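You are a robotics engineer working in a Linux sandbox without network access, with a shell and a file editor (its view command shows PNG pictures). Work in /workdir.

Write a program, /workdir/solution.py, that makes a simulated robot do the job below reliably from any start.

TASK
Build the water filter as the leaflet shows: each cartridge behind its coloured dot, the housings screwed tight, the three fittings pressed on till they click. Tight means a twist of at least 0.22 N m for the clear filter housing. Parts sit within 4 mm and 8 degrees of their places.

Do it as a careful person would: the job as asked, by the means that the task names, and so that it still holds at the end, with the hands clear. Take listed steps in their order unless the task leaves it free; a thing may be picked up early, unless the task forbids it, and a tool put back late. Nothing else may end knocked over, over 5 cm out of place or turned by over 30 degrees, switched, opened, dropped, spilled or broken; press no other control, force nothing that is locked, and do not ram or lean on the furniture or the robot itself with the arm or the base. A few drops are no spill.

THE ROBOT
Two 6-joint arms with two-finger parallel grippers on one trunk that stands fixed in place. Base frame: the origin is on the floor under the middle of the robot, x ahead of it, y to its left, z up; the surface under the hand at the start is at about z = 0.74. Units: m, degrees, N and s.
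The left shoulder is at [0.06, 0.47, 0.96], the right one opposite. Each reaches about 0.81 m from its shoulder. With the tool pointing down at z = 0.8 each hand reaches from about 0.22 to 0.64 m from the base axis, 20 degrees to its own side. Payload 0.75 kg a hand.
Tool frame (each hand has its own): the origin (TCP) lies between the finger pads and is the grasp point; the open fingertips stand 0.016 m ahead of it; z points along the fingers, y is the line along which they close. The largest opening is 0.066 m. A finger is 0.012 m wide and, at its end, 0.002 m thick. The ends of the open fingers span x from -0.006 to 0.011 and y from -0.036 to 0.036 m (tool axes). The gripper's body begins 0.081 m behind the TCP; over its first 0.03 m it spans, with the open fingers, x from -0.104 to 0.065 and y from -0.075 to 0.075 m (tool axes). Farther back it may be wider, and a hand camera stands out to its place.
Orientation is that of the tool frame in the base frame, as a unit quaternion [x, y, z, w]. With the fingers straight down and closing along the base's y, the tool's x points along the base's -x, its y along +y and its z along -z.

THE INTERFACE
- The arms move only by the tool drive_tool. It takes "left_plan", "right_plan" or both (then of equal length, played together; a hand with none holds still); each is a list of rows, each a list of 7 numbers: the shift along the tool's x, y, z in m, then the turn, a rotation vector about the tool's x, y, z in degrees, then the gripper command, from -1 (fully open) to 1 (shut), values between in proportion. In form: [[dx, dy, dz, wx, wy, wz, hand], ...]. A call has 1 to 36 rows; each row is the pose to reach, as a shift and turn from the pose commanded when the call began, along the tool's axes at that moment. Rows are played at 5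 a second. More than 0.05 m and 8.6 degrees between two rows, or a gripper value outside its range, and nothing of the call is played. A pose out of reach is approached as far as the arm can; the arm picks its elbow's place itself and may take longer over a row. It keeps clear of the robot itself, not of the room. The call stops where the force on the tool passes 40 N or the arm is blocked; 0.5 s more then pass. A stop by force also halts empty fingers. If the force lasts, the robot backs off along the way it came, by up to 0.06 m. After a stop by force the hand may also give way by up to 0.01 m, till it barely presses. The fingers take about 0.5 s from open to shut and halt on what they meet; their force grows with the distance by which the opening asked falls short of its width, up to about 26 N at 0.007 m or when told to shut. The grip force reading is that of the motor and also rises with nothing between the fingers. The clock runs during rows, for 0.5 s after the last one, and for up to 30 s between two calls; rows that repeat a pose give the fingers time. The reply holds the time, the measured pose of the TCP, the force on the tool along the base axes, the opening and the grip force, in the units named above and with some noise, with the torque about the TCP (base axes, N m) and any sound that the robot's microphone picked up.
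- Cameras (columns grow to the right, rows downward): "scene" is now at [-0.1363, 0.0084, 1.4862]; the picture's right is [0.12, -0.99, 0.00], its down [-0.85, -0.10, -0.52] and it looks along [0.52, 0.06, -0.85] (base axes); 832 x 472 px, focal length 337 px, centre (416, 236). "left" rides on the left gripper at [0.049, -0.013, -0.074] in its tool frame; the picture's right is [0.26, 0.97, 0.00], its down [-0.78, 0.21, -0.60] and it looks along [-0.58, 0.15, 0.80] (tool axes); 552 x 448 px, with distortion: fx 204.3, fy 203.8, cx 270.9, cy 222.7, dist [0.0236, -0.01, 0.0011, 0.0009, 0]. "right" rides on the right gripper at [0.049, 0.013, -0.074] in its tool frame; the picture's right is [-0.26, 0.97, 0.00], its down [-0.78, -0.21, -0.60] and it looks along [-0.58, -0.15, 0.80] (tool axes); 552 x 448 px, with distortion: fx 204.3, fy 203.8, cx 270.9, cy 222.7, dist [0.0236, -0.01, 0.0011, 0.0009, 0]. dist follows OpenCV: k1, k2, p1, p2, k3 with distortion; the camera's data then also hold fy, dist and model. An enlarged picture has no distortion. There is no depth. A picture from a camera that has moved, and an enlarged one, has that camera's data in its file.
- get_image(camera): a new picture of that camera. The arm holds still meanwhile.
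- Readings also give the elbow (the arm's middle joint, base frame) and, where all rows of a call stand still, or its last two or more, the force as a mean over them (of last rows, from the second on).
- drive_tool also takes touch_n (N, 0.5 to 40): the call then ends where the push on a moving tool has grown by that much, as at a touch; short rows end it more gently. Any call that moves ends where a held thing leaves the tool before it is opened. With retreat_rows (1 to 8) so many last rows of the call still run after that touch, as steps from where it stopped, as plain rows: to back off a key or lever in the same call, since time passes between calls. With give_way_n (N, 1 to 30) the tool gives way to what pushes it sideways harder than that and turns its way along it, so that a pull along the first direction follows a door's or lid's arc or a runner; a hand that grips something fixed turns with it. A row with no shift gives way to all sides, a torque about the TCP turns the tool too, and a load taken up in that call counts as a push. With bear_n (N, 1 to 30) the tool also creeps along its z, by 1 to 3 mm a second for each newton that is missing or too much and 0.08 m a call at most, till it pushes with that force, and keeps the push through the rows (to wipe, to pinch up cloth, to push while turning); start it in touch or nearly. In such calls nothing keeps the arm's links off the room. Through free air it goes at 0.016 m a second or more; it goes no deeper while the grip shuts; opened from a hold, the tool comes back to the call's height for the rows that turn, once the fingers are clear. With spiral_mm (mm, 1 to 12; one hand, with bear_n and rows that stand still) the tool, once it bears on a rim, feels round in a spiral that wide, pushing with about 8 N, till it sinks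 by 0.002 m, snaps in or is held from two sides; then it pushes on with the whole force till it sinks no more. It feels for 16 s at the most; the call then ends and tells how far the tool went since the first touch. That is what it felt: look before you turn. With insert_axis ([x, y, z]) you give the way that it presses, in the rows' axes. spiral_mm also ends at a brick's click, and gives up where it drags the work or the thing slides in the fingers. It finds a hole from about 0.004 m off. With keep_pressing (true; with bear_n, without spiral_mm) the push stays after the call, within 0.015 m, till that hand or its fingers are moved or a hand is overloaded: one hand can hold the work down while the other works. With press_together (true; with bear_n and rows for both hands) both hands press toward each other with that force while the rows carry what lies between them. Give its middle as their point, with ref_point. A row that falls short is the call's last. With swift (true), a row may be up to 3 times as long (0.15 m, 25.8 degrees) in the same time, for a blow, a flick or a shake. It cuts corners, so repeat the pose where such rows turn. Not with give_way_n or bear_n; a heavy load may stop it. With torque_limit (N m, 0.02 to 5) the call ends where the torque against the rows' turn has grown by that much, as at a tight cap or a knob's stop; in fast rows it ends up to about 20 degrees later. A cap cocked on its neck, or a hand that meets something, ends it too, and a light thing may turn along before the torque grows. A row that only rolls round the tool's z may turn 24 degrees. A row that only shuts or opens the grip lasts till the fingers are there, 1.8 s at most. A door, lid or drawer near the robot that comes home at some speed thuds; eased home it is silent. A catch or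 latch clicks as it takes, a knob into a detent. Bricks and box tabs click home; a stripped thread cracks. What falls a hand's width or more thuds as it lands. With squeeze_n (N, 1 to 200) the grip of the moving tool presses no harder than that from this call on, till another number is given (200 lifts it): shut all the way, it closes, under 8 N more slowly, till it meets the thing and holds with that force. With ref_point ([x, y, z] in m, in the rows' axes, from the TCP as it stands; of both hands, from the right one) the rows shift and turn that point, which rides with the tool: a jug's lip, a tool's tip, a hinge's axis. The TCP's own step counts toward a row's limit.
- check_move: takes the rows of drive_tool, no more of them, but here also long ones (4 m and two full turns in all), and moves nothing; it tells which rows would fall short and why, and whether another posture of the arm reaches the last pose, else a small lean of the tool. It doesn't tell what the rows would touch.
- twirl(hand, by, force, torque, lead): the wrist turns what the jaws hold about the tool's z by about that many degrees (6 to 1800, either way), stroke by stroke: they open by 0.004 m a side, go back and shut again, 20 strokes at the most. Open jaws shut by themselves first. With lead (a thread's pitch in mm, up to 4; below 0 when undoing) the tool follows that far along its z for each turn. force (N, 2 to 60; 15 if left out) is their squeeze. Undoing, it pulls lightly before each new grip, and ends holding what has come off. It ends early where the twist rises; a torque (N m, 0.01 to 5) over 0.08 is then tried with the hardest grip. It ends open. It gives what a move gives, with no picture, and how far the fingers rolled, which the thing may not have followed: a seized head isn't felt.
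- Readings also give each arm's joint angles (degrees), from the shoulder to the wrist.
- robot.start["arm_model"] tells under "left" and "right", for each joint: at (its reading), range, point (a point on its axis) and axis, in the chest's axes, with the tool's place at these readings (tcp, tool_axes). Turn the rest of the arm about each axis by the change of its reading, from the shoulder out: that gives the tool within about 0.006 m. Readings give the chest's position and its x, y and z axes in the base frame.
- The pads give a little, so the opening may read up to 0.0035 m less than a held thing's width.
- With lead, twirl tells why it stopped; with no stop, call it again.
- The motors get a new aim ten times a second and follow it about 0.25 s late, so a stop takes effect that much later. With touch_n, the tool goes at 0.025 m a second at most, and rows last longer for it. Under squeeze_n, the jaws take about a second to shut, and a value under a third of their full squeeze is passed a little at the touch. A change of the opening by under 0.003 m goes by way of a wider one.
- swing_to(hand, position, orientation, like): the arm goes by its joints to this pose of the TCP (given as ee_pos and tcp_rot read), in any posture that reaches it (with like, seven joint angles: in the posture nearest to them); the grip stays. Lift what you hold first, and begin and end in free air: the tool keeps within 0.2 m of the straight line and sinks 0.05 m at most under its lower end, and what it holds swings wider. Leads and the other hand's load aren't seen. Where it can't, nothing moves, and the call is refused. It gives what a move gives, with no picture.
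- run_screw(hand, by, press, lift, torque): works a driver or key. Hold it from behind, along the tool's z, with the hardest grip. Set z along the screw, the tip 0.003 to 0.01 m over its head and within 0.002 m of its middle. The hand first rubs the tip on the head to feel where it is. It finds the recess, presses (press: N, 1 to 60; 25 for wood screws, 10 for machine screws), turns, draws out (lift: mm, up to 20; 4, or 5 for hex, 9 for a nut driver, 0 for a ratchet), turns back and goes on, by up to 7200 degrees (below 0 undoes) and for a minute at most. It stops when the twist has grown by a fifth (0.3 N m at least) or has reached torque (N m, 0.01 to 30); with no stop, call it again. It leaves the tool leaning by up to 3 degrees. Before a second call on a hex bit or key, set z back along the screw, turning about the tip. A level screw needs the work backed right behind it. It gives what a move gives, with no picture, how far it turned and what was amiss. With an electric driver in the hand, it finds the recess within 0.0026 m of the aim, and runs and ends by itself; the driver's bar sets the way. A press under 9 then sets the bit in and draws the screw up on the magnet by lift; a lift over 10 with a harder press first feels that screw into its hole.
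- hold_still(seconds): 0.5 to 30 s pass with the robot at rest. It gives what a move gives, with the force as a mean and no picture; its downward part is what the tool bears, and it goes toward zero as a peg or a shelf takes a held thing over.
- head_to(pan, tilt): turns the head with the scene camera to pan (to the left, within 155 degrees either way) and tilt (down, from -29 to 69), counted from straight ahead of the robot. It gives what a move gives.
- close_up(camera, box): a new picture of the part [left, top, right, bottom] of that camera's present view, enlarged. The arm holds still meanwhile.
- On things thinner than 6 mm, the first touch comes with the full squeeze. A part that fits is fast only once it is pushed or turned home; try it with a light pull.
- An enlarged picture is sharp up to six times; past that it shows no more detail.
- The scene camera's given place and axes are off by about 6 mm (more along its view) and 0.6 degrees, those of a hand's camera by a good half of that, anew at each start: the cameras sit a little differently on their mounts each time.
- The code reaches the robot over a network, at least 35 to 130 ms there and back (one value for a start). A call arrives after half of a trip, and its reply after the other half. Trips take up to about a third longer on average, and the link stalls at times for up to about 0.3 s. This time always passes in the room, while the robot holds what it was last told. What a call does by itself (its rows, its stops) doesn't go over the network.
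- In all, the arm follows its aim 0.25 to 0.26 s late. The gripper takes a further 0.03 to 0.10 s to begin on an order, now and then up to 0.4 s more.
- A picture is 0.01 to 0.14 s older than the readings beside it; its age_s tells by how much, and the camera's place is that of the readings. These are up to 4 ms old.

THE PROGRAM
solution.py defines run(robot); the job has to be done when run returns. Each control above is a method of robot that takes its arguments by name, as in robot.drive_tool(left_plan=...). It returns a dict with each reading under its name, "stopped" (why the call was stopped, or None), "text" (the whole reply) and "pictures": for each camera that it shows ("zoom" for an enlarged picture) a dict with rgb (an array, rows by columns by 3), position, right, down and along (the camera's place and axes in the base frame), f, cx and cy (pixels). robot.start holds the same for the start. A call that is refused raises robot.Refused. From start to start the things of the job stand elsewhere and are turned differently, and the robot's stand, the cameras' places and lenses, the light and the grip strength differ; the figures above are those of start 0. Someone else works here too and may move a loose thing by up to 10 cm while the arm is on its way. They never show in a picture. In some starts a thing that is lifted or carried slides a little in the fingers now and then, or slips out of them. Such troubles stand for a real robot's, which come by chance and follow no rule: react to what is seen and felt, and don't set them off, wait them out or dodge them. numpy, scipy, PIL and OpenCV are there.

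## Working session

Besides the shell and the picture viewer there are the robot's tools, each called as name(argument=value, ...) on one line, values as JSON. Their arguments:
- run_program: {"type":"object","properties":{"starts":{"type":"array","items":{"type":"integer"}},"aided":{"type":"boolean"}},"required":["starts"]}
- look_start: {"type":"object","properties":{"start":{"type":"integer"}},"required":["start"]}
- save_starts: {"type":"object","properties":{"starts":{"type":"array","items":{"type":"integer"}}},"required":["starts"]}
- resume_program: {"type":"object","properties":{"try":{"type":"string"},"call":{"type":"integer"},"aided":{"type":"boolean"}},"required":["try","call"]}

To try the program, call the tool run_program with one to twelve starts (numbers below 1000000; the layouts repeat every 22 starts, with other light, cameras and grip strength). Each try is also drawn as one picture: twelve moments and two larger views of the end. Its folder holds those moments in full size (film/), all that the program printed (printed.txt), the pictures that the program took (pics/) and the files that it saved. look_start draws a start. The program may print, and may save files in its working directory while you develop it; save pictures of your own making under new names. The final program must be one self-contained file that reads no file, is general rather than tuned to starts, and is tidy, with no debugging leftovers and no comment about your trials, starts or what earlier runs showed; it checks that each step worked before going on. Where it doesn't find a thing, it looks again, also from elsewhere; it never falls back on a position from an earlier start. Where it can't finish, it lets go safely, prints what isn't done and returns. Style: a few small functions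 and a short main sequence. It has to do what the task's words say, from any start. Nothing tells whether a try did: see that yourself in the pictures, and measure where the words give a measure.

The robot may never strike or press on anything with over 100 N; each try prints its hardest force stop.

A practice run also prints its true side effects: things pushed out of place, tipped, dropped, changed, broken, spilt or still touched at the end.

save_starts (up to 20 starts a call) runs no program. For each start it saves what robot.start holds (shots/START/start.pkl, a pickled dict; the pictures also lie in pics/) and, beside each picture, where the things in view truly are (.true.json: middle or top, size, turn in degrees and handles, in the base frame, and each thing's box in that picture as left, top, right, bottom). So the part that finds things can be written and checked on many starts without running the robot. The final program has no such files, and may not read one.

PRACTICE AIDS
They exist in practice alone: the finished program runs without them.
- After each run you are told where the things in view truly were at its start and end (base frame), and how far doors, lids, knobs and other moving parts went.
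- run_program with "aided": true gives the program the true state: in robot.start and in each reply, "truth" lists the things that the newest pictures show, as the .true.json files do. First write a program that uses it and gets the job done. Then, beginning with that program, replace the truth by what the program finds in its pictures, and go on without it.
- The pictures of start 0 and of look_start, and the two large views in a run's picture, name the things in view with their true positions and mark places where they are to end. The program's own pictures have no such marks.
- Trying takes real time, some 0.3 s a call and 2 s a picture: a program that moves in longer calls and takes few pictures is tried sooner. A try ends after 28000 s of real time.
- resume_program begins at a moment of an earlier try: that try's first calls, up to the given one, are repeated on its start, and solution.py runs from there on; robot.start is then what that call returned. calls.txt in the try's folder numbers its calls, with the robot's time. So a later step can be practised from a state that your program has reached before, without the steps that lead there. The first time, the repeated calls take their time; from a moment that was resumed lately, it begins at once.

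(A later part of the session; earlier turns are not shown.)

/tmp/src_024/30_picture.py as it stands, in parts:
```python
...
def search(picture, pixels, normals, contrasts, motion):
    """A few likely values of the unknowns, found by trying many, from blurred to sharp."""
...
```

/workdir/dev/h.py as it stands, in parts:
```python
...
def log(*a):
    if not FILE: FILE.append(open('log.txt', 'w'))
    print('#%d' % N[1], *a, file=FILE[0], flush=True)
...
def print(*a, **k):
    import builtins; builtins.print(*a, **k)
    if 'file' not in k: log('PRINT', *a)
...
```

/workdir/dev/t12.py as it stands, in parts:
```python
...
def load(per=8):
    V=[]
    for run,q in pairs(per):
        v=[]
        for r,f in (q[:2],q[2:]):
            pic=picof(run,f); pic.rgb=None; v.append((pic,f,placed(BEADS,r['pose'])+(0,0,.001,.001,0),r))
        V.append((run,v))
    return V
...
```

run_program(starts=[1,3,4,9,11,12,16,17], aided=true)

```text
start 1: the program ran to its end; ended at 410 s after 271 calls; force stops 0; side effects: none; picture: runs/026_start1/film.png
truly, at the start (base frame, m): water filter base middle [0.495, -0.04, 0.767], turned -90.0 degrees; orange sealing ring middle [0.3, 0.228, 0.743], turned -122.0 degrees; white cartridge middle [0.512, 0.127, 0.79], turned 95.0 degrees; blue end piece middle [0.382, 0.079, 0.746], turned 171.0 degrees; orange sealing ring middle [0.305, 0.093, 0.743], turned -53.0 degrees; black cartridge middle [0.417, 0.242, 0.79], turned 88.0 degrees; blue end piece middle [0.405, 0.162, 0.746], turned 133.0 degrees; orange sealing ring middle [0.291, 0.001, 0.743], turned 80.0 degrees; green cartridge middle [0.493, 0.208, 0.79], turned 87.0 degrees; blue end piece middle [0.361, -0.162, 0.746], turned 53.0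 degrees; clear filter housing middle [0.523, -0.258, 0.802], turned 82.0 degrees; clear filter housing middle [0.324, -0.272, 0.802], turned 65.0 degrees; clear filter housing middle [0.427, -0.252, 0.802], turned 127.0 degrees; grey inlet elbow middle [0.37, 0.018, 0.755], turned 147.0 degrees; red flow knob middle [0.334, -0.1, 0.75], turned 0.0 degrees; swan neck spout middle [0.648, -0.321, 0.81], turned 129.0 degrees
truly, at the end (base frame, m): water filter base middle [0.489, -0.044, 0.767], turned -88.0 degrees; orange sealing ring middle [0.515, -0.126, 0.771], turned -111.0 degrees; white cartridge middle [0.512, 0.127, 0.79], turned 95.0 degrees; blue end piece middle [0.382, 0.079, 0.746], turned 171.0 degrees; orange sealing ring middle [0.508, 0.04, 0.771], turned 175.0 degrees; black cartridge middle [0.417, 0.242, 0.79], turned 88.0 degrees; blue end piece middle [0.405, 0.162, 0.746], turned 133.0 degrees; orange sealing ring middle [0.511, -0.043, 0.771], turned 53.0 degrees; green cartridge middle [0.493, 0.208, 0.79], turned 87.0 degrees; blue end piece middle [0.361, -0.162, 0.746], turned 53.0 degrees; clear filter housing middle [0.523, -0.258, 0.802], turned 82.0 degrees; clear filter housing middle [0.324, -0.272, 0.802], turned 65.0 degrees; clear filter housing middle [0.427, -0.252, 0.802], turned 127.0 degrees; grey inlet elbow middle [0.37, 0.018, 0.755], turned 147.0 degrees; red flow knob middle [0.334, -0.1, 0.75], turned 0.0 degrees; swan neck spout middle [0.648, -0.321, 0.81], turned 129.0 degrees
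setback: the ring has turned in the fingers

start 3: the program crashed; ended at 158 s after 110 calls; force stops 0; side effects: none; picture: runs/026_start3/film.png
truly, at the start (base frame, m): water filter base middle [0.579, -0.135, 0.767], turned -92.0 degrees; orange sealing ring middle [0.394, 0.125, 0.743], turned -18.0 degrees; white cartridge middle [0.609, 0.059, 0.79], turned 94.0 degrees; blue end piece middle [0.537, 0.034, 0.746], turned 101.0 degrees; orange sealing ring middle [0.446, 0.03, 0.743], turned 17.0 degrees; black cartridge middle [0.5, 0.107, 0.79], turned 95.0 degrees; orange sealing ring middle [0.399, -0.08, 0.743], turned 100.0 degrees; green cartridge middle [0.639, 0.132, 0.79], turned 41.0 degrees; blue end piece middle [0.463, -0.037, 0.746], turned -83.0 degrees; clear filter housing middle [0.585, -0.311, 0.802], turned 87.0 degrees; clear filter housing middle [0.617, -0.435, 0.802], turned 110.0 degrees; clear filter housing middle [0.458, -0.246, 0.802], turned 115.0 degrees; grey inlet elbow middle [0.361, 0.057, 0.755], turned 157.0 degrees; red flow knob middle [0.395, -0.171, 0.75], turned -67.0 degrees; swan neck spout middle [0.43, -0.354, 0.81], turned 8.0 degrees; nylon wheel middle [0.475, -0.52, 0.745], turned 90.0 degrees
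truly, at the end (base frame, m): water filter base middle [0.579, -0.135, 0.767], turned -92.0 degrees; orange sealing ring middle [0.394, 0.125, 0.743], turned -18.0 degrees; white cartridge middle [0.609, 0.059, 0.79], turned 94.0 degrees; blue end piece middle [0.537, 0.034, 0.746], turned 101.0 degrees; orange sealing ring middle [0.387, -0.019, 0.743], turned 18.0 degrees; black cartridge middle [0.5, 0.107, 0.79], turned 95.0 degrees; orange sealing ring middle [0.602, -0.135, 0.771], turned 154.0 degrees; green cartridge middle [0.639, 0.132, 0.79], turned 41.0 degrees; blue end piece middle [0.463, -0.037, 0.746], turned -83.0 degrees; clear filter housing middle [0.585, -0.311, 0.802], turned 87.0 degrees; clear filter housing middle [0.617, -0.435, 0.802], turned 110.0 degrees; clear filter housing middle [0.458, -0.246, 0.802], turned 115.0 degrees; grey inlet elbow middle [0.361, 0.057, 0.755], turned 157.0 degrees; red flow knob middle [0.395, -0.171, 0.75], turned -67.0 degrees; swan neck spout middle [0.43, -0.354, 0.81], turned 8.0 degrees; nylon wheel middle [0.407, -0.52, 0.745], turned 90.0 degrees
setback: the ring is not where it was
Traceback (most recent call last):
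  File "solution.py", line 1553, in run
    else: _run(Spy(robot))
          ~~~~^^^^^^^^^^^^
  File "solution.py", line 1416, in run
    build(bench)
    ~~~~~^^^^^^^
  File "solution.py", line 1398, in build
    install(bench, Seat(RING, base, (*BOSSES[k], 0.028), None, 0.015, 0.027))
    ~~~~~~~^^^^^^^^^^^^^^^^^^^^^^^^^^^^^^^^^^^^^^^^^^^^^^^^^^^^^^^^^^^^^^^^^^
  File "solution.py", line 1535, in new
    try: r = old(b, what)
             ~~~^^^^^^^^^
  File "solution.py", line 1377, in install
    left = left_on(bench, seat) if attempt else []
           ~~~~~~~^^^^^^^^^^^^^
  File "solution.py", line 1282, in left_on
    part.put(place, part.shape.leeway((1, 1, 3), 4, 12), seat.host)
    ~~~~~~~~^^^^^^^^^^^^^^^^^^^^^^^^^^^^^^^^^^^^^^^^^^^^^^^^^^^^^^^
  File "solution.py", line 1478, in new
    if before: before(*a)
               ~~~~~~^^^^
  File "solution.py", line 1505, in <lambda>
    hook('put', before=lambda p, anchor, spread, carrier=None: carrier and log('  sits', mm(difference(p.local(), anchor))), owner=Thing)
                                                                                                       ~~~~~~~^^
  File "solution.py", line 520, in local
    return twisted(self.anchor, (self.belief.mean if x is None else x)[self.block])
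  File "solution.py", line 35, in twisted
    return T @ frame(twist[:3], twist[3:])
           ~~^~~~~~~~~~~~~~~~~~~~~~~~~~~~~
ValueError: matmul: Input operand 0 does not have enough dimensions (has 0, gufunc core with signature (n?,k),(k,m?)->(n?,m?) requires 1)

start 4: the program ran to its end; ended at 319 s after 206 calls; force stops 0; side effects: none; picture: runs/026_start4/film.png
truly, at the start (base frame, m): water filter base middle [0.507, 0.043, 0.767], turned -89.0 degrees; orange sealing ring middle [0.339, 0.329, 0.743], turned 107.0 degrees; white cartridge middle [0.486, 0.277, 0.79], turned 114.0 degrees; blue end piece middle [0.389, 0.241, 0.746], turned -164.0 degrees; orange sealing ring middle [0.298, 0.227, 0.743], turned 108.0 degrees; black cartridge middle [0.433, 0.347, 0.79], turned 86.0 degrees; blue end piece middle [0.281, -0.039, 0.746], turned -143.0 degrees; orange sealing ring middle [0.325, 0.107, 0.743], turned 71.0 degrees; green cartridge middle [0.518, 0.339, 0.79], turned -122.0 degrees; blue end piece middle [0.355, -0.229, 0.746], turned -141.0 degrees; clear filter housing middle [0.532, -0.132, 0.802], turned 82.0 degrees; clear filter housing middle [0.507, -0.24, 0.802], turned 121.0 degrees; clear filter housing middle [0.368, -0.121, 0.802], turned 72.0 degrees; grey inlet elbow middle [0.351, 0.028, 0.755], turned -131.0 degrees; red flow knob middle [0.397, 0.141, 0.75], turned 81.0 degrees; swan neck spout middle [0.293, -0.144, 0.81], turned -92.0 degrees
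truly, at the end (base frame, m): water filter base middle [0.507, 0.043, 0.767], turned -89.0 degrees; orange sealing ring middle [0.53, -0.04, 0.771], turned -40.0 degrees; white cartridge middle [0.486, 0.277, 0.79], turned 114.0 degrees; blue end piece middle [0.389, 0.241, 0.746], turned -164.0 degrees; orange sealing ring middle [0.528, 0.125, 0.771], turned 98.0 degrees; black cartridge middle [0.529, 0.043, 0.834], turned 55.0 degrees; blue end piece middle [0.281, -0.039, 0.746], turned -143.0 degrees; orange sealing ring middle [0.529, 0.043, 0.771], turned 179.0 degrees; green cartridge middle [0.518, 0.339, 0.79], turned -122.0 degrees; blue end piece middle [0.355, -0.229, 0.746], turned -141.0 degrees; clear filter housing middle [0.532, -0.132, 0.802], turned 82.0 degrees; clear filter housing middle [0.507, -0.24, 0.802], turned 121.0 degrees; clear filter housing middle [0.368, -0.121, 0.802], turned 72.0 degrees; grey inlet elbow middle [0.351, 0.028, 0.755], turned -131.0 degrees; red flow knob middle [0.397, 0.141, 0.75], turned 81.0 degrees; swan neck spout middle [0.293, -0.144, 0.81], turned -92.0 degrees
Not done: dev stop

start 9: the program crashed; ended at 229 s after 165 calls; force stops 1, the hardest at 40 N; side effects: wf seal0 on the floor; picture: runs/026_start9/film.png
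truly, at the start (base frame, m): water filter base middle [0.55, -0.043, 0.767], turned -89.0 degrees; orange sealing ring middle [0.361, 0.233, 0.743], turned 97.0 degrees; white cartridge middle [0.532, 0.149, 0.79], turned -63.0 degrees; blue end piece middle [0.528, 0.229, 0.746], turned 135.0 degrees; orange sealing ring middle [0.377, 0.13, 0.743], turned 101.0 degrees; black cartridge middle [0.445, 0.224, 0.79], turned 124.0 degrees; blue end piece middle [0.437, 0.052, 0.746], turned 122.0 degrees; orange sealing ring middle [0.35, 0.019, 0.743], turned -3.0 degrees; green cartridge middle [0.589, 0.247, 0.79], turned 175.0 degrees; blue end piece middle [0.416, -0.04, 0.746], turned 172.0 degrees; clear filter housing middle [0.571, -0.229, 0.802], turned 99.0 degrees; clear filter housing middle [0.562, -0.328, 0.802], turned 110.0 degrees; clear filter housing middle [0.465, -0.236, 0.802], turned 89.0 degrees; grey inlet elbow middle [0.407, -0.305, 0.755], turned 84.0 degrees; red flow knob middle [0.464, -0.346, 0.75], turned 86.0 degrees; swan neck spout middle [0.357, -0.14, 0.81], turned -55.0 degrees
truly, at the end (base frame, m): water filter base middle [0.548, -0.042, 0.767], turned -89.0 degrees; orange sealing ring middle [-1.404, 0.55, 0.029], turned -10.0 degrees; white cartridge middle [0.532, 0.149, 0.79], turned -63.0 degrees; blue end piece middle [0.528, 0.229, 0.746], turned 135.0 degrees; orange sealing ring middle [0.569, 0.042, 0.771], turned 19.0 degrees; black cartridge middle [0.445, 0.224, 0.79], turned 124.0 degrees; blue end piece middle [0.437, 0.052, 0.746], turned 122.0 degrees; orange sealing ring middle [0.57, -0.041, 0.771], turned -73.0 degrees; green cartridge middle [0.589, 0.247, 0.79], turned 175.0 degrees; blue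 end piece middle [0.416, -0.04, 0.746], turned 172.0 degrees; clear filter housing middle [0.571, -0.229, 0.802], turned 99.0 degrees; clear filter housing middle [0.562, -0.328, 0.802], turned 110.0 degrees; clear filter housing middle [0.465, -0.236, 0.802], turned 89.0 degrees; grey inlet elbow middle [0.407, -0.305, 0.755], turned 84.0 degrees; red flow knob middle [0.464, -0.346, 0.75], turned 86.0 degrees; swan neck spout middle [0.357, -0.14, 0.81], turned -55.0 degrees
setback: the part has slipped out of the fingers
Traceback (most recent call last):
  File "solution.py", line 1553, in run
    else: _run(Spy(robot))
          ~~~~^^^^^^^^^^^^
  File "solution.py", line 1416, in run
    build(bench)
    ~~~~~^^^^^^^
  File "solution.py", line 1398, in build
    install(bench, Seat(RING, base, (*BOSSES[k], 0.028), None, 0.015, 0.027))
    ~~~~~~~^^^^^^^^^^^^^^^^^^^^^^^^^^^^^^^^^^^^^^^^^^^^^^^^^^^^^^^^^^^^^^^^^^
  File "solution.py", line 1535, in new
    try: r = old(b, what)
             ~~~^^^^^^^^^
  File "solution.py", line 1377, in install
    left = left_on(bench, seat) if attempt else []
           ~~~~~~~^^^^^^^^^^^^^
  File "solution.py", line 1282, in left_on
    part.put(place, part.shape.leeway((1, 1, 3), 4, 12), seat.host)
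    ~~~~~~~~^^^^^^^^^^^^^^^^^^^^^^^^^^^^^^^^^^^^^^^^^^^^^^^^^^^^^^^
  File "solution.py", line 1478, in new
    if before: before(*a)
               ~~~~~~^^^^
  File "solution.py", line 1505, in <lambda>
    hook('put', before=lambda p, anchor, spread, carrier=None: carrier and log('  sits', mm(difference(p.local(), anchor))), owner=Thing)
                                                                                                       ~~~~~~~^^
  File "solution.py", line 520, in local
    return twisted(self.anchor, (self.belief.mean if x is None else x)[self.block])
  File "solution.py", line 35, in twisted
    return T @ frame(twist[:3], twist[3:])
           ~~^~~~~~~~~~~~~~~~~~~~~~~~~~~~~
ValueError: matmul: Input operand 0 does not have enough dimensions (has 0, gufunc core with signature (n?,k),(k,m?)->(n?,m?) requires 1)

start 11: the program ran to its end; ended at 384 s after 271 calls; force stops 0; side effects: none; picture: runs/026_start11/film.png
truly, at the start (base frame, m): water filter base middle [0.489, -0.089, 0.767], turned -89.0 degrees; orange sealing ring middle [0.323, 0.177, 0.743], turned -71.0 degrees; white cartridge middle [0.514, 0.089, 0.79], turned 94.0 degrees; blue end piece middle [0.418, 0.1, 0.746], turned 67.0 degrees; orange sealing ring middle [0.26, 0.018, 0.743], turned 95.0 degrees; black cartridge middle [0.398, 0.161, 0.79], turned -177.0 degrees; blue end piece middle [0.332, 0.087, 0.746], turned 179.0 degrees; orange sealing ring middle [0.358, 0.016, 0.743], turned 128.0 degrees; green cartridge middle [0.466, 0.18, 0.79], turned 57.0 degrees; blue end piece middle [0.281, -0.232, 0.746], turned -21.0 degrees; clear filter housing middle [0.521, -0.28, 0.802], turned 89.0 degrees; clear filter housing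 middle [0.345, -0.361, 0.802], turned 60.0 degrees; clear filter housing middle [0.351, -0.235, 0.802], turned 67.0 degrees; grey inlet elbow middle [0.278, -0.061, 0.755], turned 55.0 degrees; red flow knob middle [0.307, -0.157, 0.75], turned 157.0 degrees; swan neck spout middle [0.44, -0.364, 0.81], turned 104.0 degrees
truly, at the end (base frame, m): water filter base middle [0.489, -0.089, 0.767], turned -89.0 degrees; orange sealing ring middle [0.513, -0.172, 0.771], turned 179.0 degrees; white cartridge middle [0.514, 0.089, 0.79], turned 94.0 degrees; blue end piece middle [0.418, 0.1, 0.746], turned 67.0 degrees; orange sealing ring middle [0.508, -0.005, 0.771], turned -5.0 degrees; black cartridge middle [0.511, -0.088, 0.834], turned 113.0 degrees; blue end piece middle [0.332, 0.087, 0.746], turned 179.0 degrees; orange sealing ring middle [0.512, -0.087, 0.771], turned 118.0 degrees; green cartridge middle [0.466, 0.18, 0.79], turned 57.0 degrees; blue end piece middle [0.281, -0.232, 0.746], turned -21.0 degrees; clear filter housing middle [0.521, -0.28, 0.802], turned 89.0 degrees; clear filter housing middle [0.345, -0.361, 0.802], turned 60.0 degrees; clear filter housing middle [0.351, -0.235, 0.802], turned 67.0 degrees; grey inlet elbow middle [0.278, -0.061, 0.755], turned 55.0 degrees; red flow knob middle [0.307, -0.157, 0.75], turned 157.0 degrees; swan neck spout middle [0.44, -0.364, 0.81], turned 104.0 degrees
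Not done: dev stop

start 12: the program crashed; ended at 82 s after 70 calls; force stops 0; side effects: none; picture: runs/026_start12/film.png
truly, at the start (base frame, m): water filter base middle [0.495, 0.01, 0.767], turned -90.0 degrees; orange sealing ring middle [0.297, 0.273, 0.743], turned 4.0 degrees; white cartridge middle [0.524, 0.175, 0.79], turned 98.0 degrees; blue end piece middle [0.311, 0.084, 0.746], turned 106.0 degrees; orange sealing ring middle [0.346, 0.186, 0.743], turned 79.0 degrees; black cartridge middle [0.393, 0.274, 0.79], turned 104.0 degrees; blue end piece middle [0.431, 0.172, 0.746], turned 101.0 degrees; orange sealing ring middle [0.266, -0.145, 0.743], turned 131.0 degrees; green cartridge middle [0.595, 0.265, 0.79], turned 118.0 degrees; blue end piece middle [0.378, -0.061, 0.746], turned 144.0 degrees; clear filter housing middle [0.525, -0.171, 0.802], turned 20.0 degrees; clear filter housing middle [0.563, -0.285, 0.802], turned 56.0 degrees; clear filter housing middle [0.379, -0.146, 0.802], turned 91.0 degrees; grey inlet elbow middle [0.318, -0.049, 0.755], turned 4.0 degrees; red flow knob middle [0.425, -0.217, 0.75], turned 151.0 degrees; swan neck spout middle [0.3, -0.263, 0.81], turned -141.0 degrees
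truly, at the end (base frame, m): water filter base middle [0.495, 0.01, 0.767], turned -90.0 degrees; orange sealing ring middle [0.297, 0.273, 0.743], turned 4.0 degrees; white cartridge middle [0.524, 0.175, 0.79], turned 98.0 degrees; blue end piece middle [0.311, 0.084, 0.746], turned 106.0 degrees; orange sealing ring middle [0.375, 0.106, 0.743], turned 80.0 degrees; black cartridge middle [0.393, 0.274, 0.79], turned 104.0 degrees; blue end piece middle [0.431, 0.172, 0.746], turned 101.0 degrees; orange sealing ring middle [0.266, -0.145, 0.743], turned 131.0 degrees; green cartridge middle [0.595, 0.265, 0.79], turned 118.0 degrees; blue end piece middle [0.378, -0.061, 0.746], turned 144.0 degrees; clear filter housing middle [0.525, -0.171, 0.802], turned 20.0 degrees; clear filter housing middle [0.563, -0.285, 0.802], turned 56.0 degrees; clear filter housing middle [0.379, -0.146, 0.802], turned 91.0 degrees; grey inlet elbow middle [0.318, -0.049, 0.755], turned 4.0 degrees; red flow knob middle [0.425, -0.217, 0.75], turned 151.0 degrees; swan neck spout middle [0.3, -0.263, 0.81], turned -141.0 degrees
setback: the ring is not where it was
Traceback (most recent call last):
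  File "solution.py", line 1553, in run
    else: _run(Spy(robot))
          ~~~~^^^^^^^^^^^^
  File "solution.py", line 1416, in run
    build(bench)
    ~~~~~^^^^^^^
  File "solution.py", line 1398, in build
    install(bench, Seat(RING, base, (*BOSSES[k], 0.028), None, 0.015, 0.027))
    ~~~~~~~^^^^^^^^^^^^^^^^^^^^^^^^^^^^^^^^^^^^^^^^^^^^^^^^^^^^^^^^^^^^^^^^^^
  File "solution.py", line 1535, in new
    try: r = old(b, what)
             ~~~^^^^^^^^^
  File "solution.py", line 1377, in install
    left = left_on(bench, seat) if attempt else []
           ~~~~~~~^^^^^^^^^^^^^
  File "solution.py", line 1282, in left_on
    part.put(place, part.shape.leeway((1, 1, 3), 4, 12), seat.host)
    ~~~~~~~~^^^^^^^^^^^^^^^^^^^^^^^^^^^^^^^^^^^^^^^^^^^^^^^^^^^^^^^
  File "solution.py", line 1478, in new
    if before: before(*a)
               ~~~~~~^^^^
  File "solution.py", line 1505, in <lambda>
    hook('put', before=lambda p, anchor, spread, carrier=None: carrier and log('  sits', mm(difference(p.local(), anchor))), owner=Thing)
                                                                                                       ~~~~~~~^^
  File "solution.py", line 520, in local
    return twisted(self.anchor, (self.belief.mean if x is None else x)[self.block])
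  File "solution.py", line 35, in twisted
    return T @ frame(twist[:3], twist[3:])
           ~~^~~~~~~~~~~~~~~~~~~~~~~~~~~~~
ValueError: matmul: Input operand 0 does not have enough dimensions (has 0, gufunc core with signature (n?,k),(k,m?)->(n?,m?) requires 1)

start 16: the program ran to its end; ended at 319 s after 215 calls; force stops 0; side effects: none; picture: runs/026_start16/film.png
truly, at the start (base frame, m): water filter base middle [0.52, 0.011, 0.767], turned -89.0 degrees; orange sealing ring middle [0.419, 0.265, 0.743], turned -95.0 degrees; white cartridge middle [0.465, 0.188, 0.79], turned 119.0 degrees; blue end piece middle [0.529, 0.178, 0.746], turned -177.0 degrees; orange sealing ring middle [0.367, 0.163, 0.743], turned 98.0 degrees; black cartridge middle [0.501, 0.258, 0.79], turned 31.0 degrees; blue end piece middle [0.588, 0.198, 0.746], turned 96.0 degrees; orange sealing ring middle [0.38, 0.002, 0.743], turned -99.0 degrees; green cartridge middle [0.651, 0.267, 0.79], turned 87.0 degrees; blue end piece middle [0.364, 0.071, 0.746], turned 88.0 degrees; clear filter housing middle [0.573, -0.202, 0.802], turned 92.0 degrees; clear filter housing middle [0.522, -0.29, 0.802], turned 86.0 degrees; clear filter housing middle [0.441, -0.167, 0.802], turned 83.0 degrees; grey inlet elbow middle [0.405, -0.243, 0.755], turned -45.0 degrees; red flow knob middle [0.324, -0.247, 0.75], turned 104.0 degrees; swan neck spout middle [0.341, -0.126, 0.81], turned -37.0 degrees
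truly, at the end (base frame, m): water filter base middle [0.52, 0.011, 0.767], turned -89.0 degrees; orange sealing ring middle [0.544, -0.071, 0.771], turned -116.0 degrees; white cartridge middle [0.465, 0.188, 0.79], turned 119.0 degrees; blue end piece middle [0.529, 0.178, 0.746], turned -177.0 degrees; orange sealing ring middle [0.542, 0.011, 0.771], turned -1.0 degrees; black cartridge middle [0.542, 0.011, 0.834], turned 91.0 degrees; blue end piece middle [0.588, 0.198, 0.746], turned 96.0 degrees; orange sealing ring middle [0.542, 0.094, 0.771], turned -79.0 degrees; green cartridge middle [0.651, 0.267, 0.79], turned 87.0 degrees; blue end piece middle [0.364, 0.071, 0.746], turned 88.0 degrees; clear filter housing middle [0.573, -0.202, 0.802], turned 92.0 degrees; clear filter housing middle [0.522, -0.29, 0.802], turned 86.0 degrees; clear filter housing middle [0.441, -0.167, 0.802], turned 83.0 degrees; grey inlet elbow middle [0.405, -0.243, 0.755], turned -45.0 degrees; red flow knob middle [0.324, -0.247, 0.75], turned 104.0 degrees; swan neck spout middle [0.341, -0.126, 0.81], turned -37.0 degrees
Not done: dev stop

start 17: the program ran to its end; ended at 407 s after 269 calls; force stops 0; side effects: none; picture: runs/026_start17/film.png
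truly, at the start (base frame, m): water filter base middle [0.597, -0.089, 0.767], turned -90.0 degrees; orange sealing ring middle [0.4, 0.169, 0.743], turned 52.0 degrees; white cartridge middle [0.57, 0.087, 0.79], turned 81.0 degrees; blue end piece middle [0.441, -0.155, 0.746], turned 110.0 degrees; orange sealing ring middle [0.425, 0.068, 0.743], turned 89.0 degrees; black cartridge middle [0.514, 0.106, 0.79], turned -173.0 degrees; orange sealing ring middle [0.402, -0.025, 0.743], turned 179.0 degrees; green cartridge middle [0.603, 0.157, 0.79], turned -57.0 degrees; blue end piece middle [0.361, -0.153, 0.746], turned 89.0 degrees; clear filter housing middle [0.631, -0.278, 0.802], turned 98.0 degrees; clear filter housing middle [0.542, -0.366, 0.802], turned 114.0 degrees; clear filter housing middle [0.527, -0.27, 0.802], turned 85.0 degrees; grey inlet elbow middle [0.489, -0.015, 0.755], turned -112.0 degrees; red flow knob middle [0.414, -0.383, 0.75], turned 32.0 degrees; swan neck spout middle [0.421, -0.299, 0.81], turned 37.0 degrees; nylon wheel middle [0.407, -0.47, 0.745], turned 90.0 degrees
truly, at the end (base frame, m): water filter base middle [0.597, -0.089, 0.767], turned -90.0 degrees; orange sealing ring middle [0.618, -0.006, 0.771], turned -29.0 degrees; white cartridge middle [0.405, -0.07, 0.79], turned 31.0 degrees; blue end piece middle [0.441, -0.155, 0.746], turned 110.0 degrees; orange sealing ring middle [0.62, -0.171, 0.771], turned 23.0 degrees; black cartridge middle [0.619, -0.088, 0.834], turned 114.0 degrees; blue end piece middle [0.624, 0.093, 0.746], turned 173.0 degrees; orange sealing ring middle [0.62, -0.088, 0.771], turned -119.0 degrees; green cartridge middle [0.603, 0.157, 0.79], turned -57.0 degrees; blue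 end piece middle [0.361, -0.153, 0.746], turned 89.0 degrees; clear filter housing middle [0.631, -0.278, 0.802], turned 98.0 degrees; clear filter housing middle [0.542, -0.366, 0.802], turned 114.0 degrees; clear filter housing middle [0.527, -0.27, 0.802], turned 85.0 degrees; grey inlet elbow middle [0.489, -0.015, 0.755], turned -112.0 degrees; red flow knob middle [0.414, -0.383, 0.75], turned 32.0 degrees; swan neck spout middle [0.421, -0.299, 0.81], turned 37.0 degrees
Not done: dev stop
```

```bash
cd /workdir; sed -i "s/carrier=None: carrier and log('  sits'/carrier=None: carrier and p.anchor is not None and log('  sits'/" dev/h.py; python3 dev/ins.py runs/026_start{1,3,4,9,11,16,17} | cut -c1-190; tail -32 runs/026_start9/log.txt | grep -v -E "^ |Trace" | cut -c1-220
```

```text
runs/026_start1
#60 ring r 15 70 330
   #82 b2 at 21.8 0.1 46.1 y40 to 21.5 -0.5 40.3 seen 21.4 -0.5 40 L -0 0.2
   #84 b2 at 21.4 -0.5 40 y40 to 21.6 -0.3 34.2 seen 21.9 -0 34 L -0 0.2
   #86 b2 at 21.9 -0 34 y40 to 22.8 0.7 28.7 seen 22.6 0.7 28.8 L -0.4 -0 sits 3 -0.8 1.1 0.1 -0.2 -0.4 sits -0.2 0.2 -0.7 0.2 -0.4 -0
#97 ring r 30 60 350
   #119 b2 at 22.3 82.8 45.8 y49 to 23.3 83.6 42.8 seen 23.5 83.9 42.5 L -0.5 -0.7
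   #121 b2 at 23.5 83.9 42.5 y49 to 23.3 83.7 38.3 seen 23.3 83.7 38.3 L 3.5 3.7
   #137 b2 at 20.9 81.9 46.7 y49 slid -0.2 -0.3 0.2 -7.8 4.8 0 to 20.8 82.7 41.8 . !!#139 ring has turned in the fingers
   #149 b2 at -112.5 -22.7 5.9 y39 slid -0.2 -0.4 0.3 -13.6 8.4 0 to -112.1 -21.9 2.4 .
#158 ring r 30 160 250
   #184 b2 at 22 83.2 46.2 y47 to 22.2 83.7 40.3 seen 22.6 83.8 39.8 L 0.3 0
   #186 b2 at 22.6 83.8 39.8 y47 to 22.3 83.2 32.3 seen 23.3 84 32.3 L 0.5 0.3
   #188 b2 at 23.3 84 32.3 y47 to 24.1 84.5 31 seen 24.2 84.8 30.8 L 0.3 0 sits -1.7 4.2 2.7 -0.2 0 -0 sits -0.2 0.1 -1.1 0.1 0.2 0
#199 ring> l 0 310 350
   #216 b2 at -177.5 96.9 5.5 y-63 to -177 97.8 0.5 .
#223 ring r 10 20 20
   #251 b2 at 21.6 -82.7 47.2 y38 to 22 -82.2 42.4 seen 22 -82.5 42.5 L 0 0.1
   #253 b2 at 22 -82.5 42.5 y38 to 22 -82.8 37.9 seen 22.1 -82.4 37.9 L 0.1 0.2
   #255 b2 at 22.1 -82.4 37.9 y38 to 22.3 -82.5 32.1 seen 22.5 -82.4 32.3 L -0.2 0.3 sits 1.5 0.3 2.5 -0.5 -0.3 -0.2 sits 0.1 0.3 -0.4 -0 -0.3 0
#266 black l 35 50 260 !!#271 call cap
runs/026_start3
#59 ring r 20 340 50
   #84 b2 at 22.4 0.6 46.3 y32 to 22.5 0.8 41.4 seen 22.9 0.6 41 L -0.1 -0.2
   #86 b2 at 22.9 0.6 41 y32 to 22.7 0.3 35.2 seen 22.9 0.6 35.1 L -0 -0.1
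   #88 b2 at 22.9 0.6 35.1 y32 to 23.2 0.4 31 seen 23.1 0.6 31 L -0.1 -0.1 sits 2.6 2.3 3.3 0 -0.4 -0.1 sits 0.5 -0 -0.5 -0.2 -0.4 -0
#99 ring r 35 70 340 !!#106 ring is not where it was
runs/026_start4
#60 ring l 20 210 110
   #83 b2 at 21.6 0.3 45.6 y-40 to 21.5 0.4 40 seen 21.6 0.6 39.8 L 0.2 -0.4
   #85 b2 at 21.6 0.6 39.8 y-40 to 21.7 0.9 34.3 seen 22.4 0.2 34.2 L 0.2 -0.3
   #87 b2 at 22.4 0.2 34.2 y-40 to 23.2 -0.8 29.7 seen 23.2 -0.6 29.8 L -0 0.2 sits 0.3 -1.6 2 0.1 -0.1 0.5 sits 0 -0.3 -0.8 -0.2 0.5 0
#98 ring l 5 320 350
   #126 b2 at 22.5 83.1 47.5 y-51 to 22.8 82.8 43.2 seen 22.8 83 43.4 L -0.3 0.2
   #128 b2 at 22.8 83 43.4 y-51 to 22.9 82.8 40.4 seen 22.9 82.8 40.6 L -0.3 0.1
   #130 b2 at 22.9 82.8 40.6 y-51 to 22.6 82.2 28.3 seen 22.5 82.4 28.4 L -0.5 0.2 sits 1.7 1 0.6 -0.2 -0.6 0.3 sits 0.2 -0.2 -0.4 -0.3 -0.2 -0
#141 ring l 35 90 220
   #164 b2 at 22.5 -83.2 46.3 y-51 to 22.3 -83 38.9 seen 23 -83.3 38.8 L -0.2 0.4
   #166 b2 at 23 -83.3 38.8 y-51 to 22.6 -83.4 31.4 seen 23.3 -83.9 31.4 L 0.1 0.3
   #168 b2 at 23.3 -83.9 31.4 y-51 to 23.7 -84.9 27.7 seen 23.8 -84.7 27.6 L 0.1 0.1 sits 0.1 2.3 -0.3 -0 -0.1 -0.4 sits -0.2 0.2 -0.9 0.2 0 0
#179 black l 20 350 330
   #196 b3 at 22.5 0.1 60.1 y-40 to 23.5 -1.7 44.3 . sits 0.6 -0.3 0.3 -0.1 -0.7 -0.1 sits -0.6 0.1 0.2 0.1 -0.7 0 !!#202 Not done: dev stop
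runs/026_start9
#60 ring r 30 120 290
   #80 b2 at 21.7 -0.1 46.1 y49 to 21.2 -0.3 38.8 seen 21.5 -0.1 38.7 L 0 0
   #82 b2 at 21.5 -0.1 38.7 y49 to 21.4 -0 31.6 seen 21.5 -0.1 31.7 L 0.1 0.1
   #84 b2 at 21.5 -0.1 31.7 y49 to 21.9 1.1 27.9 seen 22 1.2 27.8 L -0.3 -0.3 sits 0.5 0.8 -0.3 0.2 0.2 0 sits -0.7 -0.5 -1 0.6 0.2 0
#95 ring l 30 40 280
   #114 b2 at 21.6 82.9 47.8 y-41 to 22.3 82.7 42.9 seen 22.3 82.5 42.9 L -0.3 0.1
   #116 b2 at 22.3 82.5 42.9 y-41 to 22.8 82 38.2 seen 22.9 82 38.3 L 2.5 -3.1
   #130 b2 at 21.6 84.4 47.3 y-41 slid -0.4 -0.2 0.1 -3.9 6.3 0.1 to 21.8 84.4 41.1 seen 21.8 84.6 41.1 L -0.3 0.2
   #132 b2 at 21.8 84.6 41.1 y-41 slid -0.5 -0.2 0.1 -3.8 6.2 0.1 to 21.4 84.4 38.7 seen 21.6 84.2 38.8 L -0.3 0.3
   #134 b2 at 21.6 84.2 38.8 y-42 slid -0.5 -0.3 0.2 -3.8 6.2 0.2 to 22.7 83.3 31.6 seen 23 83 31.6 L -0.5 0.5 sits 1.5 -0.9 3.9 0.5 -0.7 -1 sits -0.3 0.4 -0.6 0.3 -0.4 0
#145 ring> l 5 310 0 !!#160 part has slipped out of the fingers
runs/026_start11
#108 ring r 10 60 350
   #138 b2 at 22.2 -0.3 46.3 y49 to 22.8 0.1 43 seen 22.5 0.8 43.2 L -0.4 0.1
   #140 b2 at 22.5 0.8 43.2 y49 to 22.6 0.5 37.3 seen 23 0.5 37 L -0.2 0
   #142 b2 at 23 0.5 37 y49 to 23.1 1 28.7 seen 23.8 1.4 27.8 L -0.1 -0.1 sits 0.1 2.5 -0.3 0.2 -0 -0.2 sits -0.1 0.4 -1.7 0.1 -0.2 -0
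#155 ring r 25 150 260
   #180 b2 at 22.1 82.2 46.4 y49 to 23 83.1 42.5 seen 23.3 83.5 42.2 L -0.4 -0.2
   #182 b2 at 23.3 83.5 42.2 y49 to 22 82.8 33.6 seen 22.5 83.1 33.3 L -0.1 0.1
   #184 b2 at 22.5 83.1 33.3 y49 to 22.3 83.8 27.9 seen 22.6 84.1 28 L 0.2 -0.1 sits -0.7 1.9 0.1 -0.3 0.1 -0.2 sits 0 -0.5 -1 0.2 0.4 0
#195 ring r 35 60 250
   #221 b2 at 22.3 -83.2 46.2 y-51 to 21.4 -84 39.9 seen 21.9 -84.5 39.5 L -0.2 0.1
   #223 b2 at 21.9 -84.5 39.5 y-51 to 21.4 -84.5 36.2 seen 21.9 -84.8 36 L -0.1 0.3
   #225 b2 at 21.9 -84.8 36 y-51 to 22.5 -84.7 27.8 seen 22.5 -85.2 27.6 L -0.2 -0.1 sits 0 2 -0.5 0.5 0.3 0.4 sits 0.7 0 -0.6 0.3 -0.2 -0
#236 black r 40 60 290
   #261 b3 at 21.3 -0.5 57.3 y-12 to 22.8 0.3 43.1 . sits 0 0.8 -0.2 0.2 -0.4 0.6 sits -0.4 -0.1 -0.2 0.1 -0.2 0 !!#267 Not done: dev stop
runs/026_start16
#60 ring l 25 50 260
   #83 b2 at 21.6 0.3 46.8 y-51 to 20.9 0.4 38.9 seen 21.5 -0.1 39.4 L -0.3 -0.4
   #85 b2 at 21.5 -0.1 39.4 y-51 to 22 -0.5 34.4 seen 22.3 -1 34.3 L -0.6 -0.1
   #87 b2 at 22.3 -1 34.3 y-51 to 23.2 -1.3 28.5 seen 23 -1.6 28.7 L -0.6 0 sits 1.3 2.6 0.9 0.7 0.1 -0.5 sits 0.1 -0.2 -2.3 0.6 -0.2 -0
#98 ring l 15 300 20
   #122 b2 at 22.7 83.3 46.1 y-41 to 22.5 83.3 40.6 seen 22.8 83.3 40.9 L -0.2 -0.5
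   #124 b2 at 22.8 83.3 40.9 y-41 to 22.4 83.5 34.1 seen 22.4 83.5 34.2 L 0.2 -0.6
   #126 b2 at 22.4 83.5 34.2 y-41 to 23 82.6 29.7 seen 23 82.8 29.8 L -0 -0.2 sits 2.3 0.3 1.9 0.2 0 0.4 sits 0.4 -0.2 -0.3 -0 -0.2 0
#137 ring l 40 310 350
   #165 b2 at 22.4 -83.1 47.1 y-61 slid 0.3 -0.3 -3.3 0.9 -0.4 0 to 21.6 -82.2 38.2 seen 22.3 -82.6 37.7 L 0.5 0.1
   #167 b2 at 22.3 -82.6 37.7 y-61 slid 0.3 -0.3 -3.4 0.8 -0.5 0 to 22.1 -82.8 31 seen 22.8 -83.2 31 L 0.5 0
   #169 b2 at 22.8 -83.2 31 y-61 slid 0.3 -0.2 -3.3 0.7 -0.5 0 to 23.3 -83.8 27.5 seen 23.7 -84 27.3 L 0.4 -0.1 sits 2.3 -0 -1.8 0.3 0.2 -0.1 sits 0.3 0.7 -1.2 -0.1 -0 0
#180 black l 30 260 60
   #205 b3 at 21.6 0.9 57.2 y-40 to 23.9 -1.8 43.5 . sits -0.1 -0.8 -0.4 0.1 -0.1 -0 sits 0.3 0.3 -0.5 -0.4 -0 -0 !!#211 Not done: dev stop
runs/026_start17
#59 ring r 35 350 60
   #84 b2 at 22.5 -0.3 47.4 y50 to 22.7 -0.1 40.6 seen 23.2 -0.1 40.3 L -0.1 -0.1
   #86 b2 at 23.2 -0.1 40.3 y50 to 22.6 -0.2 32.9 seen 22.9 0.1 33 L -0.1 -0.1
   #88 b2 at 22.9 0.1 33 y50 to 23.7 0.4 27.9 seen 24 1 27.5 L -0.3 -0.3 sits 1.4 -1.1 -0.8 0.1 -0.3 0 sits -0.6 0.1 -3.4 -0.2 -0.3 -0
#99 white> l 30 350 310
   #117 b2 at -193 21.2 7.2 y-60 to -192.2 20.2 0.5 .
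#126 black> l 10 320 0
   #142 b2 at -110.1 252.7 7.9 y-40 to -109.4 251.8 0.3 .
#149 ring l 50 40 280
   #178 b2 at 20.9 83.2 44.3 y-41 to 21.2 82.9 38 seen 21.6 82.7 38 L 0.3 -0.1
   #180 b2 at 21.6 82.7 38 y-41 to 21.4 82.8 30.6 seen 21.6 82.9 30.8 L 0.5 -0
   #182 b2 at 21.6 82.9 30.8 y-42 to 22.7 82.1 29.2 seen 22.7 82.1 29.2 L 0.1 0 sits 2.8 0.2 1.6 0.1 -0.4 -0.5 sits 0.6 0.4 -0.2 0.2 -0.3 0
#193 ring r 25 60 290
   #222 b2 at 21.7 -82.4 47.2 y-10 to 21.6 -82.4 42.2 seen 21.6 -82.1 41.9 L -0.2 -0.2
   #224 b2 at 21.6 -82.1 41.9 y-10 to 21.7 -81.9 36 seen 21.8 -82.2 35.9 L -0.1 -0.2
   #226 b2 at 21.8 -82.2 35.9 y-10 to 22.6 -82.7 27.8 seen 23.9 -82.9 27.6 L -0.4 0 sits -0.6 2.3 -0.4 0.6 -0 0.2 sits -0 0.6 -1.1 0.3 -0.3 -0
#237 black r 60 60 290
   #259 b3 at 22.2 0 59.1 y-11 slid -0.1 0.5 -3.3 0.4 0.1 0 to 22.9 -0 43.4 . sits 0.3 1.4 0.4 0.3 -0.4 0.1 sits -0.1 -0.2 -1.5 0.4 -0.2 -0 !!#265 Not done: dev stop
ValueError: matmul: Input operand 0 does not have enough dimensions (has 0, gufunc core with signature (n?,k),(k,m?)->(n?,m?) requires 1)

#165 END real 392 s began 1982 cpu 64
```

View /workdir/runs/026_start9/film.png

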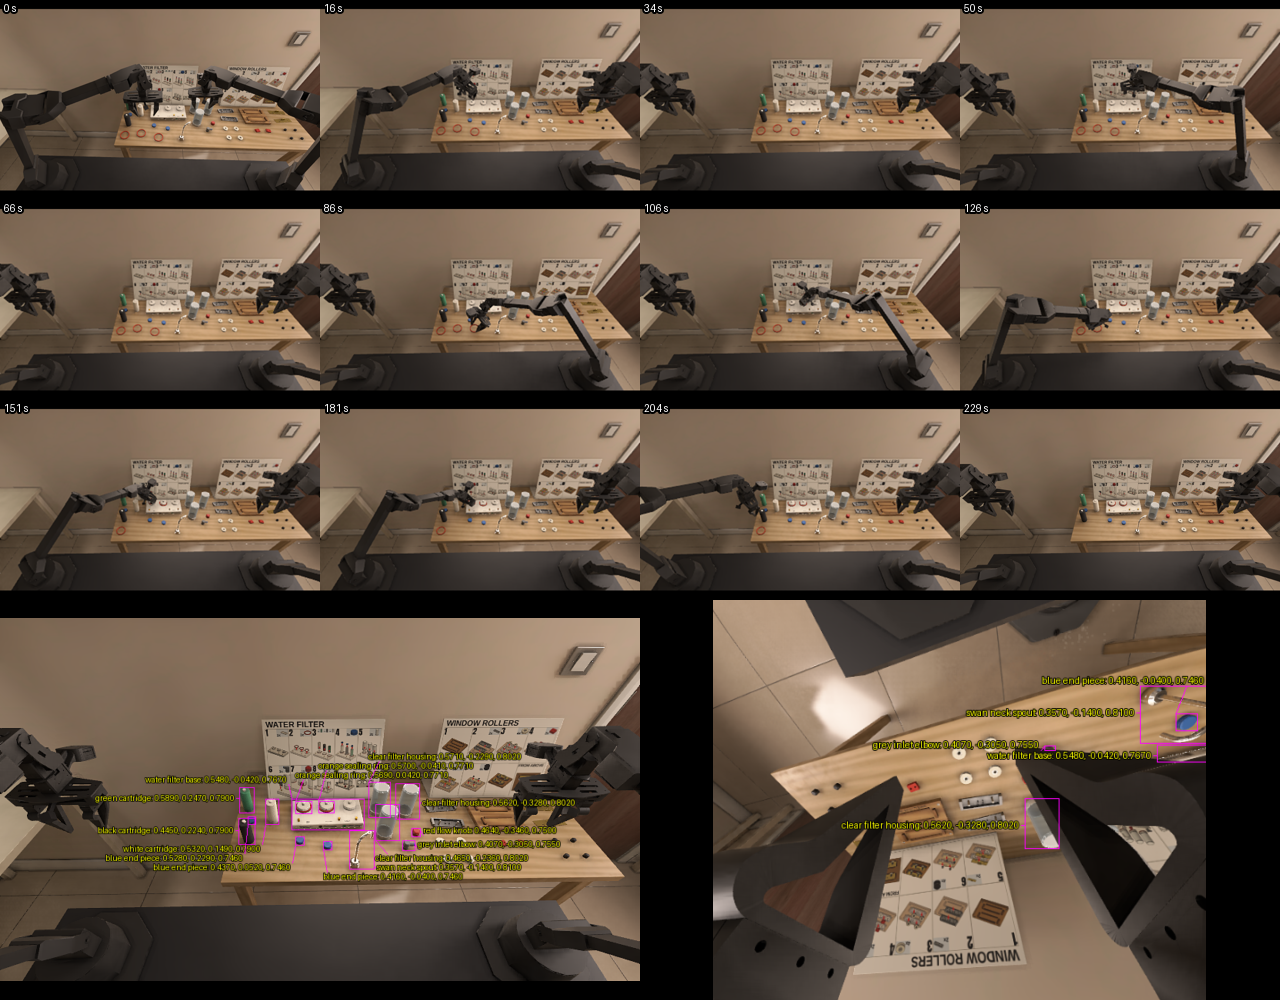

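```bash
cd /workdir; awk -F'[# ]' '$2>=145 && $2<=165' runs/026_start9/log.txt | cut -c1-260; sed -n 150,163p runs/026_start9/calls.txt; ls runs/026_start9/fit* | tail -6
```

```text
#145 PLAN ring RELAY [359.   73.2 740. ] left [  5. 310.   0.] [361.6 230.8 740. ] pick cost 1.9 of 14.1
#149   fit46 left ring OK q0.69 n310 chi1.4 [ 6.3 -0.7  1.1  0.2 -0.1 -0. ]
#153   fit47 left ring OK q0.68 n336 chi0.2 [ 0.2  0.1 -0.1  0.  -0.  -0. ]
#158   fit48 left ring OK q0.64 n328 chi1.0 [ 1.  -0.4  0.5 -0.1 -0.3  0. ]
#159 in hand [ 2.9 -0.1 12.6] 0.0561
#160     drive_tool ['heard: thud', 'stopped in row 8 (left hand): the held thing left the tool C=M']
#160 PRINT setback: the part has slipped out of the fingers
#160 FORGET ring [363.8 232.8 947.3]
#161     drive_tool ['heard: thud']
#165   fit49 scene base OK q0.49 n543 chi0.6 [-0.7  0.6  0.1  0.1 -0.1  0.2]
#165 Traceback (most recent call last):
#165 END real 392 s began 1982 cpu 64
150 209.3 s drive_tool
151 211.1 s drive_tool
152 212.4 s drive_tool
153 212.5 s close_up
154 213.8 s drive_tool
155 215.2 s drive_tool
156 216.9 s drive_tool
157 218.4 s drive_tool
158 218.5 s close_up
159 220.9 s drive_tool
160 223.5 s drive_tool
161 224.7 s drive_tool
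162 225.4 s drive_tool
163 226.9 s swing_to
runs/026_start9/fit044_base.jpg
runs/026_start9/fit045_ring.jpg
runs/026_start9/fit046_ring.jpg
runs/026_start9/fit047_ring.jpg
runs/026_start9/fit048_ring.jpg
runs/026_start9/fit049_base.jpg
```

```bash
cd /workdir; for d in runs/02[2-6]_start*; do python3 - $d <<'EOF'
import sys,re
d=sys.argv[1]; ev=[]; n=0; first=False
for l in open(d+'/log.txt'):
    if 'in hand' in l: n+=1; first=True
    elif first and re.search(r'fit\d+ (left|right) (?!base)',l):
        x=[float(v) for v in re.findall(r'-?\d+\.?\d*',l.split('[')[-1])]; first=False
        if max(map(abs,x[:3]))>2 or max(map(abs,x[3:]))>3 or 'BAD' in l: ev.append('L%d:%s'%(n,x if 'BAD' not in l else 'BAD'))
    if 'thud' in l: ev.append('L%d:THUD%s'%(n,l.split()[0]))
    elif 'left the tool' in l: ev.append('L%d:left%s'%(n,l.split()[0]))
print(d[5:],n,'lifts',*ev)
EOF
done; grep -h "stops so far" runs/026_start9/* 2>/dev/null | head -2
```

```text
022_start2 13 lifts L9:BAD
022_start7 18 lifts L13:[-1.0, 2.2, 0.8, 1.1, 0.6, 0.0] L14:[2.3, 1.0, -0.0, 0.5, -1.1, 0.0]
023_start11 2 lifts
023_start16 5 lifts
023_start17 10 lifts L2:left#129
023_start3 7 lifts
023_start5 10 lifts
023_start9 8 lifts L1:THUD#74 L7:BAD
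024_start0 10 lifts
024_start1 11 lifts
024_start11 10 lifts
024_start12 11 lifts
024_start16 9 lifts L1:THUD#169 L1:left#170 L2:left#289 L7:left#865 L9:left#1054
024_start3 12 lifts
024_start4 10 lifts
024_start9 12 lifts L6:left#784
025_start0 4 lifts
025_start11 2 lifts
025_start16 3 lifts
025_start3 2 lifts L1:left#109
025_start9 3 lifts L1:[0.7, -1.1, -4.5, -1.6, -0.8, 0.0] L3:left#196
026_start1 5 lifts
026_start11 4 lifts
026_start12 0 lifts
026_start16 4 lifts L3:[-0.1, -0.1, -3.1, 1.0, -0.4, 0.0]
026_start17 6 lifts
026_start3 1 lifts
026_start4 4 lifts
026_start9 3 lifts L3:THUD#160 L3:THUD#161
            e = [l for l in extra(r) if not l.startswith('stops so far')]
```

```bash
cd /workdir; grep -E "PLAN|PRINT|FORGET|thud|truth" runs/023_start9/log.txt | head -8 | cut -c1-200; awk -F'[# ]' '$2>=163 && $2<=180' runs/024_start16/log.txt | cut -c1-200; python3 - <<'EOF'
import json
for t in json.load(open('/workdir/shots/9/pics/000_scene.true.json'))['things'][:3]: print(t)
EOF
```

```text
#60 PLAN ring direct right [ 20.  60. 350.] [350.2  17.  740. ] pick cost 1.6 of 5.3
#74     drive_tool ['heard: thud', 'stopped in row 8 (right hand): the held thing left the tool C=M']
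#77 PRINT setback: the ring has slipped
#77 FORGET ring [554.  -57.4 823.7]
#84 PLAN ring direct right [ 20.  60. 350.] [355.2  22.5 740. ] pick cost 1.6 of 5.3
#113 PRINT setback: the ring has slipped
#117 PRINT setback: the ring has slipped
#130 PLAN ring direct right [ 15.  60. 350.] [354.6  25.  740. ] pick cost 1.5 of 5.0
#163   sunk [22.1  1.1 38.6] [-2.3  0.9  0.8] 0.0565
#167   fit41 left ring OK q0.43 n131 chi3.1 [ 0.3  0.5 -0.4 -3.7  2.7  0. ]
#167 PRINT setback: the ring has turned in the fingers
#169     swing_to ['heard: thud']
#170     drive_tool ['stopped in row 4 (left hand): the held thing left the tool C=M']
#170 PRINT setback: the hand met something on its way down
#170 FORGET ring [371.1 137.7 918. ]
#175   fit42 scene base OK q0.39 n482 chi2.2 [-6.2  6.3  0.1 -0.  -0.1  1. ]
#176   judge end piece 0.32 [578.4 198.2] 0 f726
#176   judge end piece 0.26 [519.9 179.5] 0 f726
#177   judge ring 0.56 [392.8 128.3] -0 f1689
#177 PLAN ring direct left [ 20. 300.  20.] [368.6   3.2 740. ] pick cost 1.7 of 5.6
{'name': 'water filter base', 'centre': [0.55, -0.043, 0.767], 'size': [0.25, 0.12, 0.055], 'yaw': -89.0, 'tilt': 0, 'foot_top_z': [0.74, 0.795], 'box': [390, 250, 485, 288]}
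{'name': 'orange sealing ring', 'centre': [0.361, 0.233, 0.743], 'size': [0.058, 0.058, 0.006], 'yaw': 97.0, 'tilt': 0, 'foot_top_z': [0.74, 0.746], 'box': [312, 317, 337, 339]}
{'name': 'white cartridge', 'centre': [0.532, 0.149, 0.79], 'size': [0.035, 0.035, 0.101], 'yaw': -63.0, 'tilt': 0, 'foot_top_z': [0.74, 0.841], 'box': [357, 247, 374, 280]}
```

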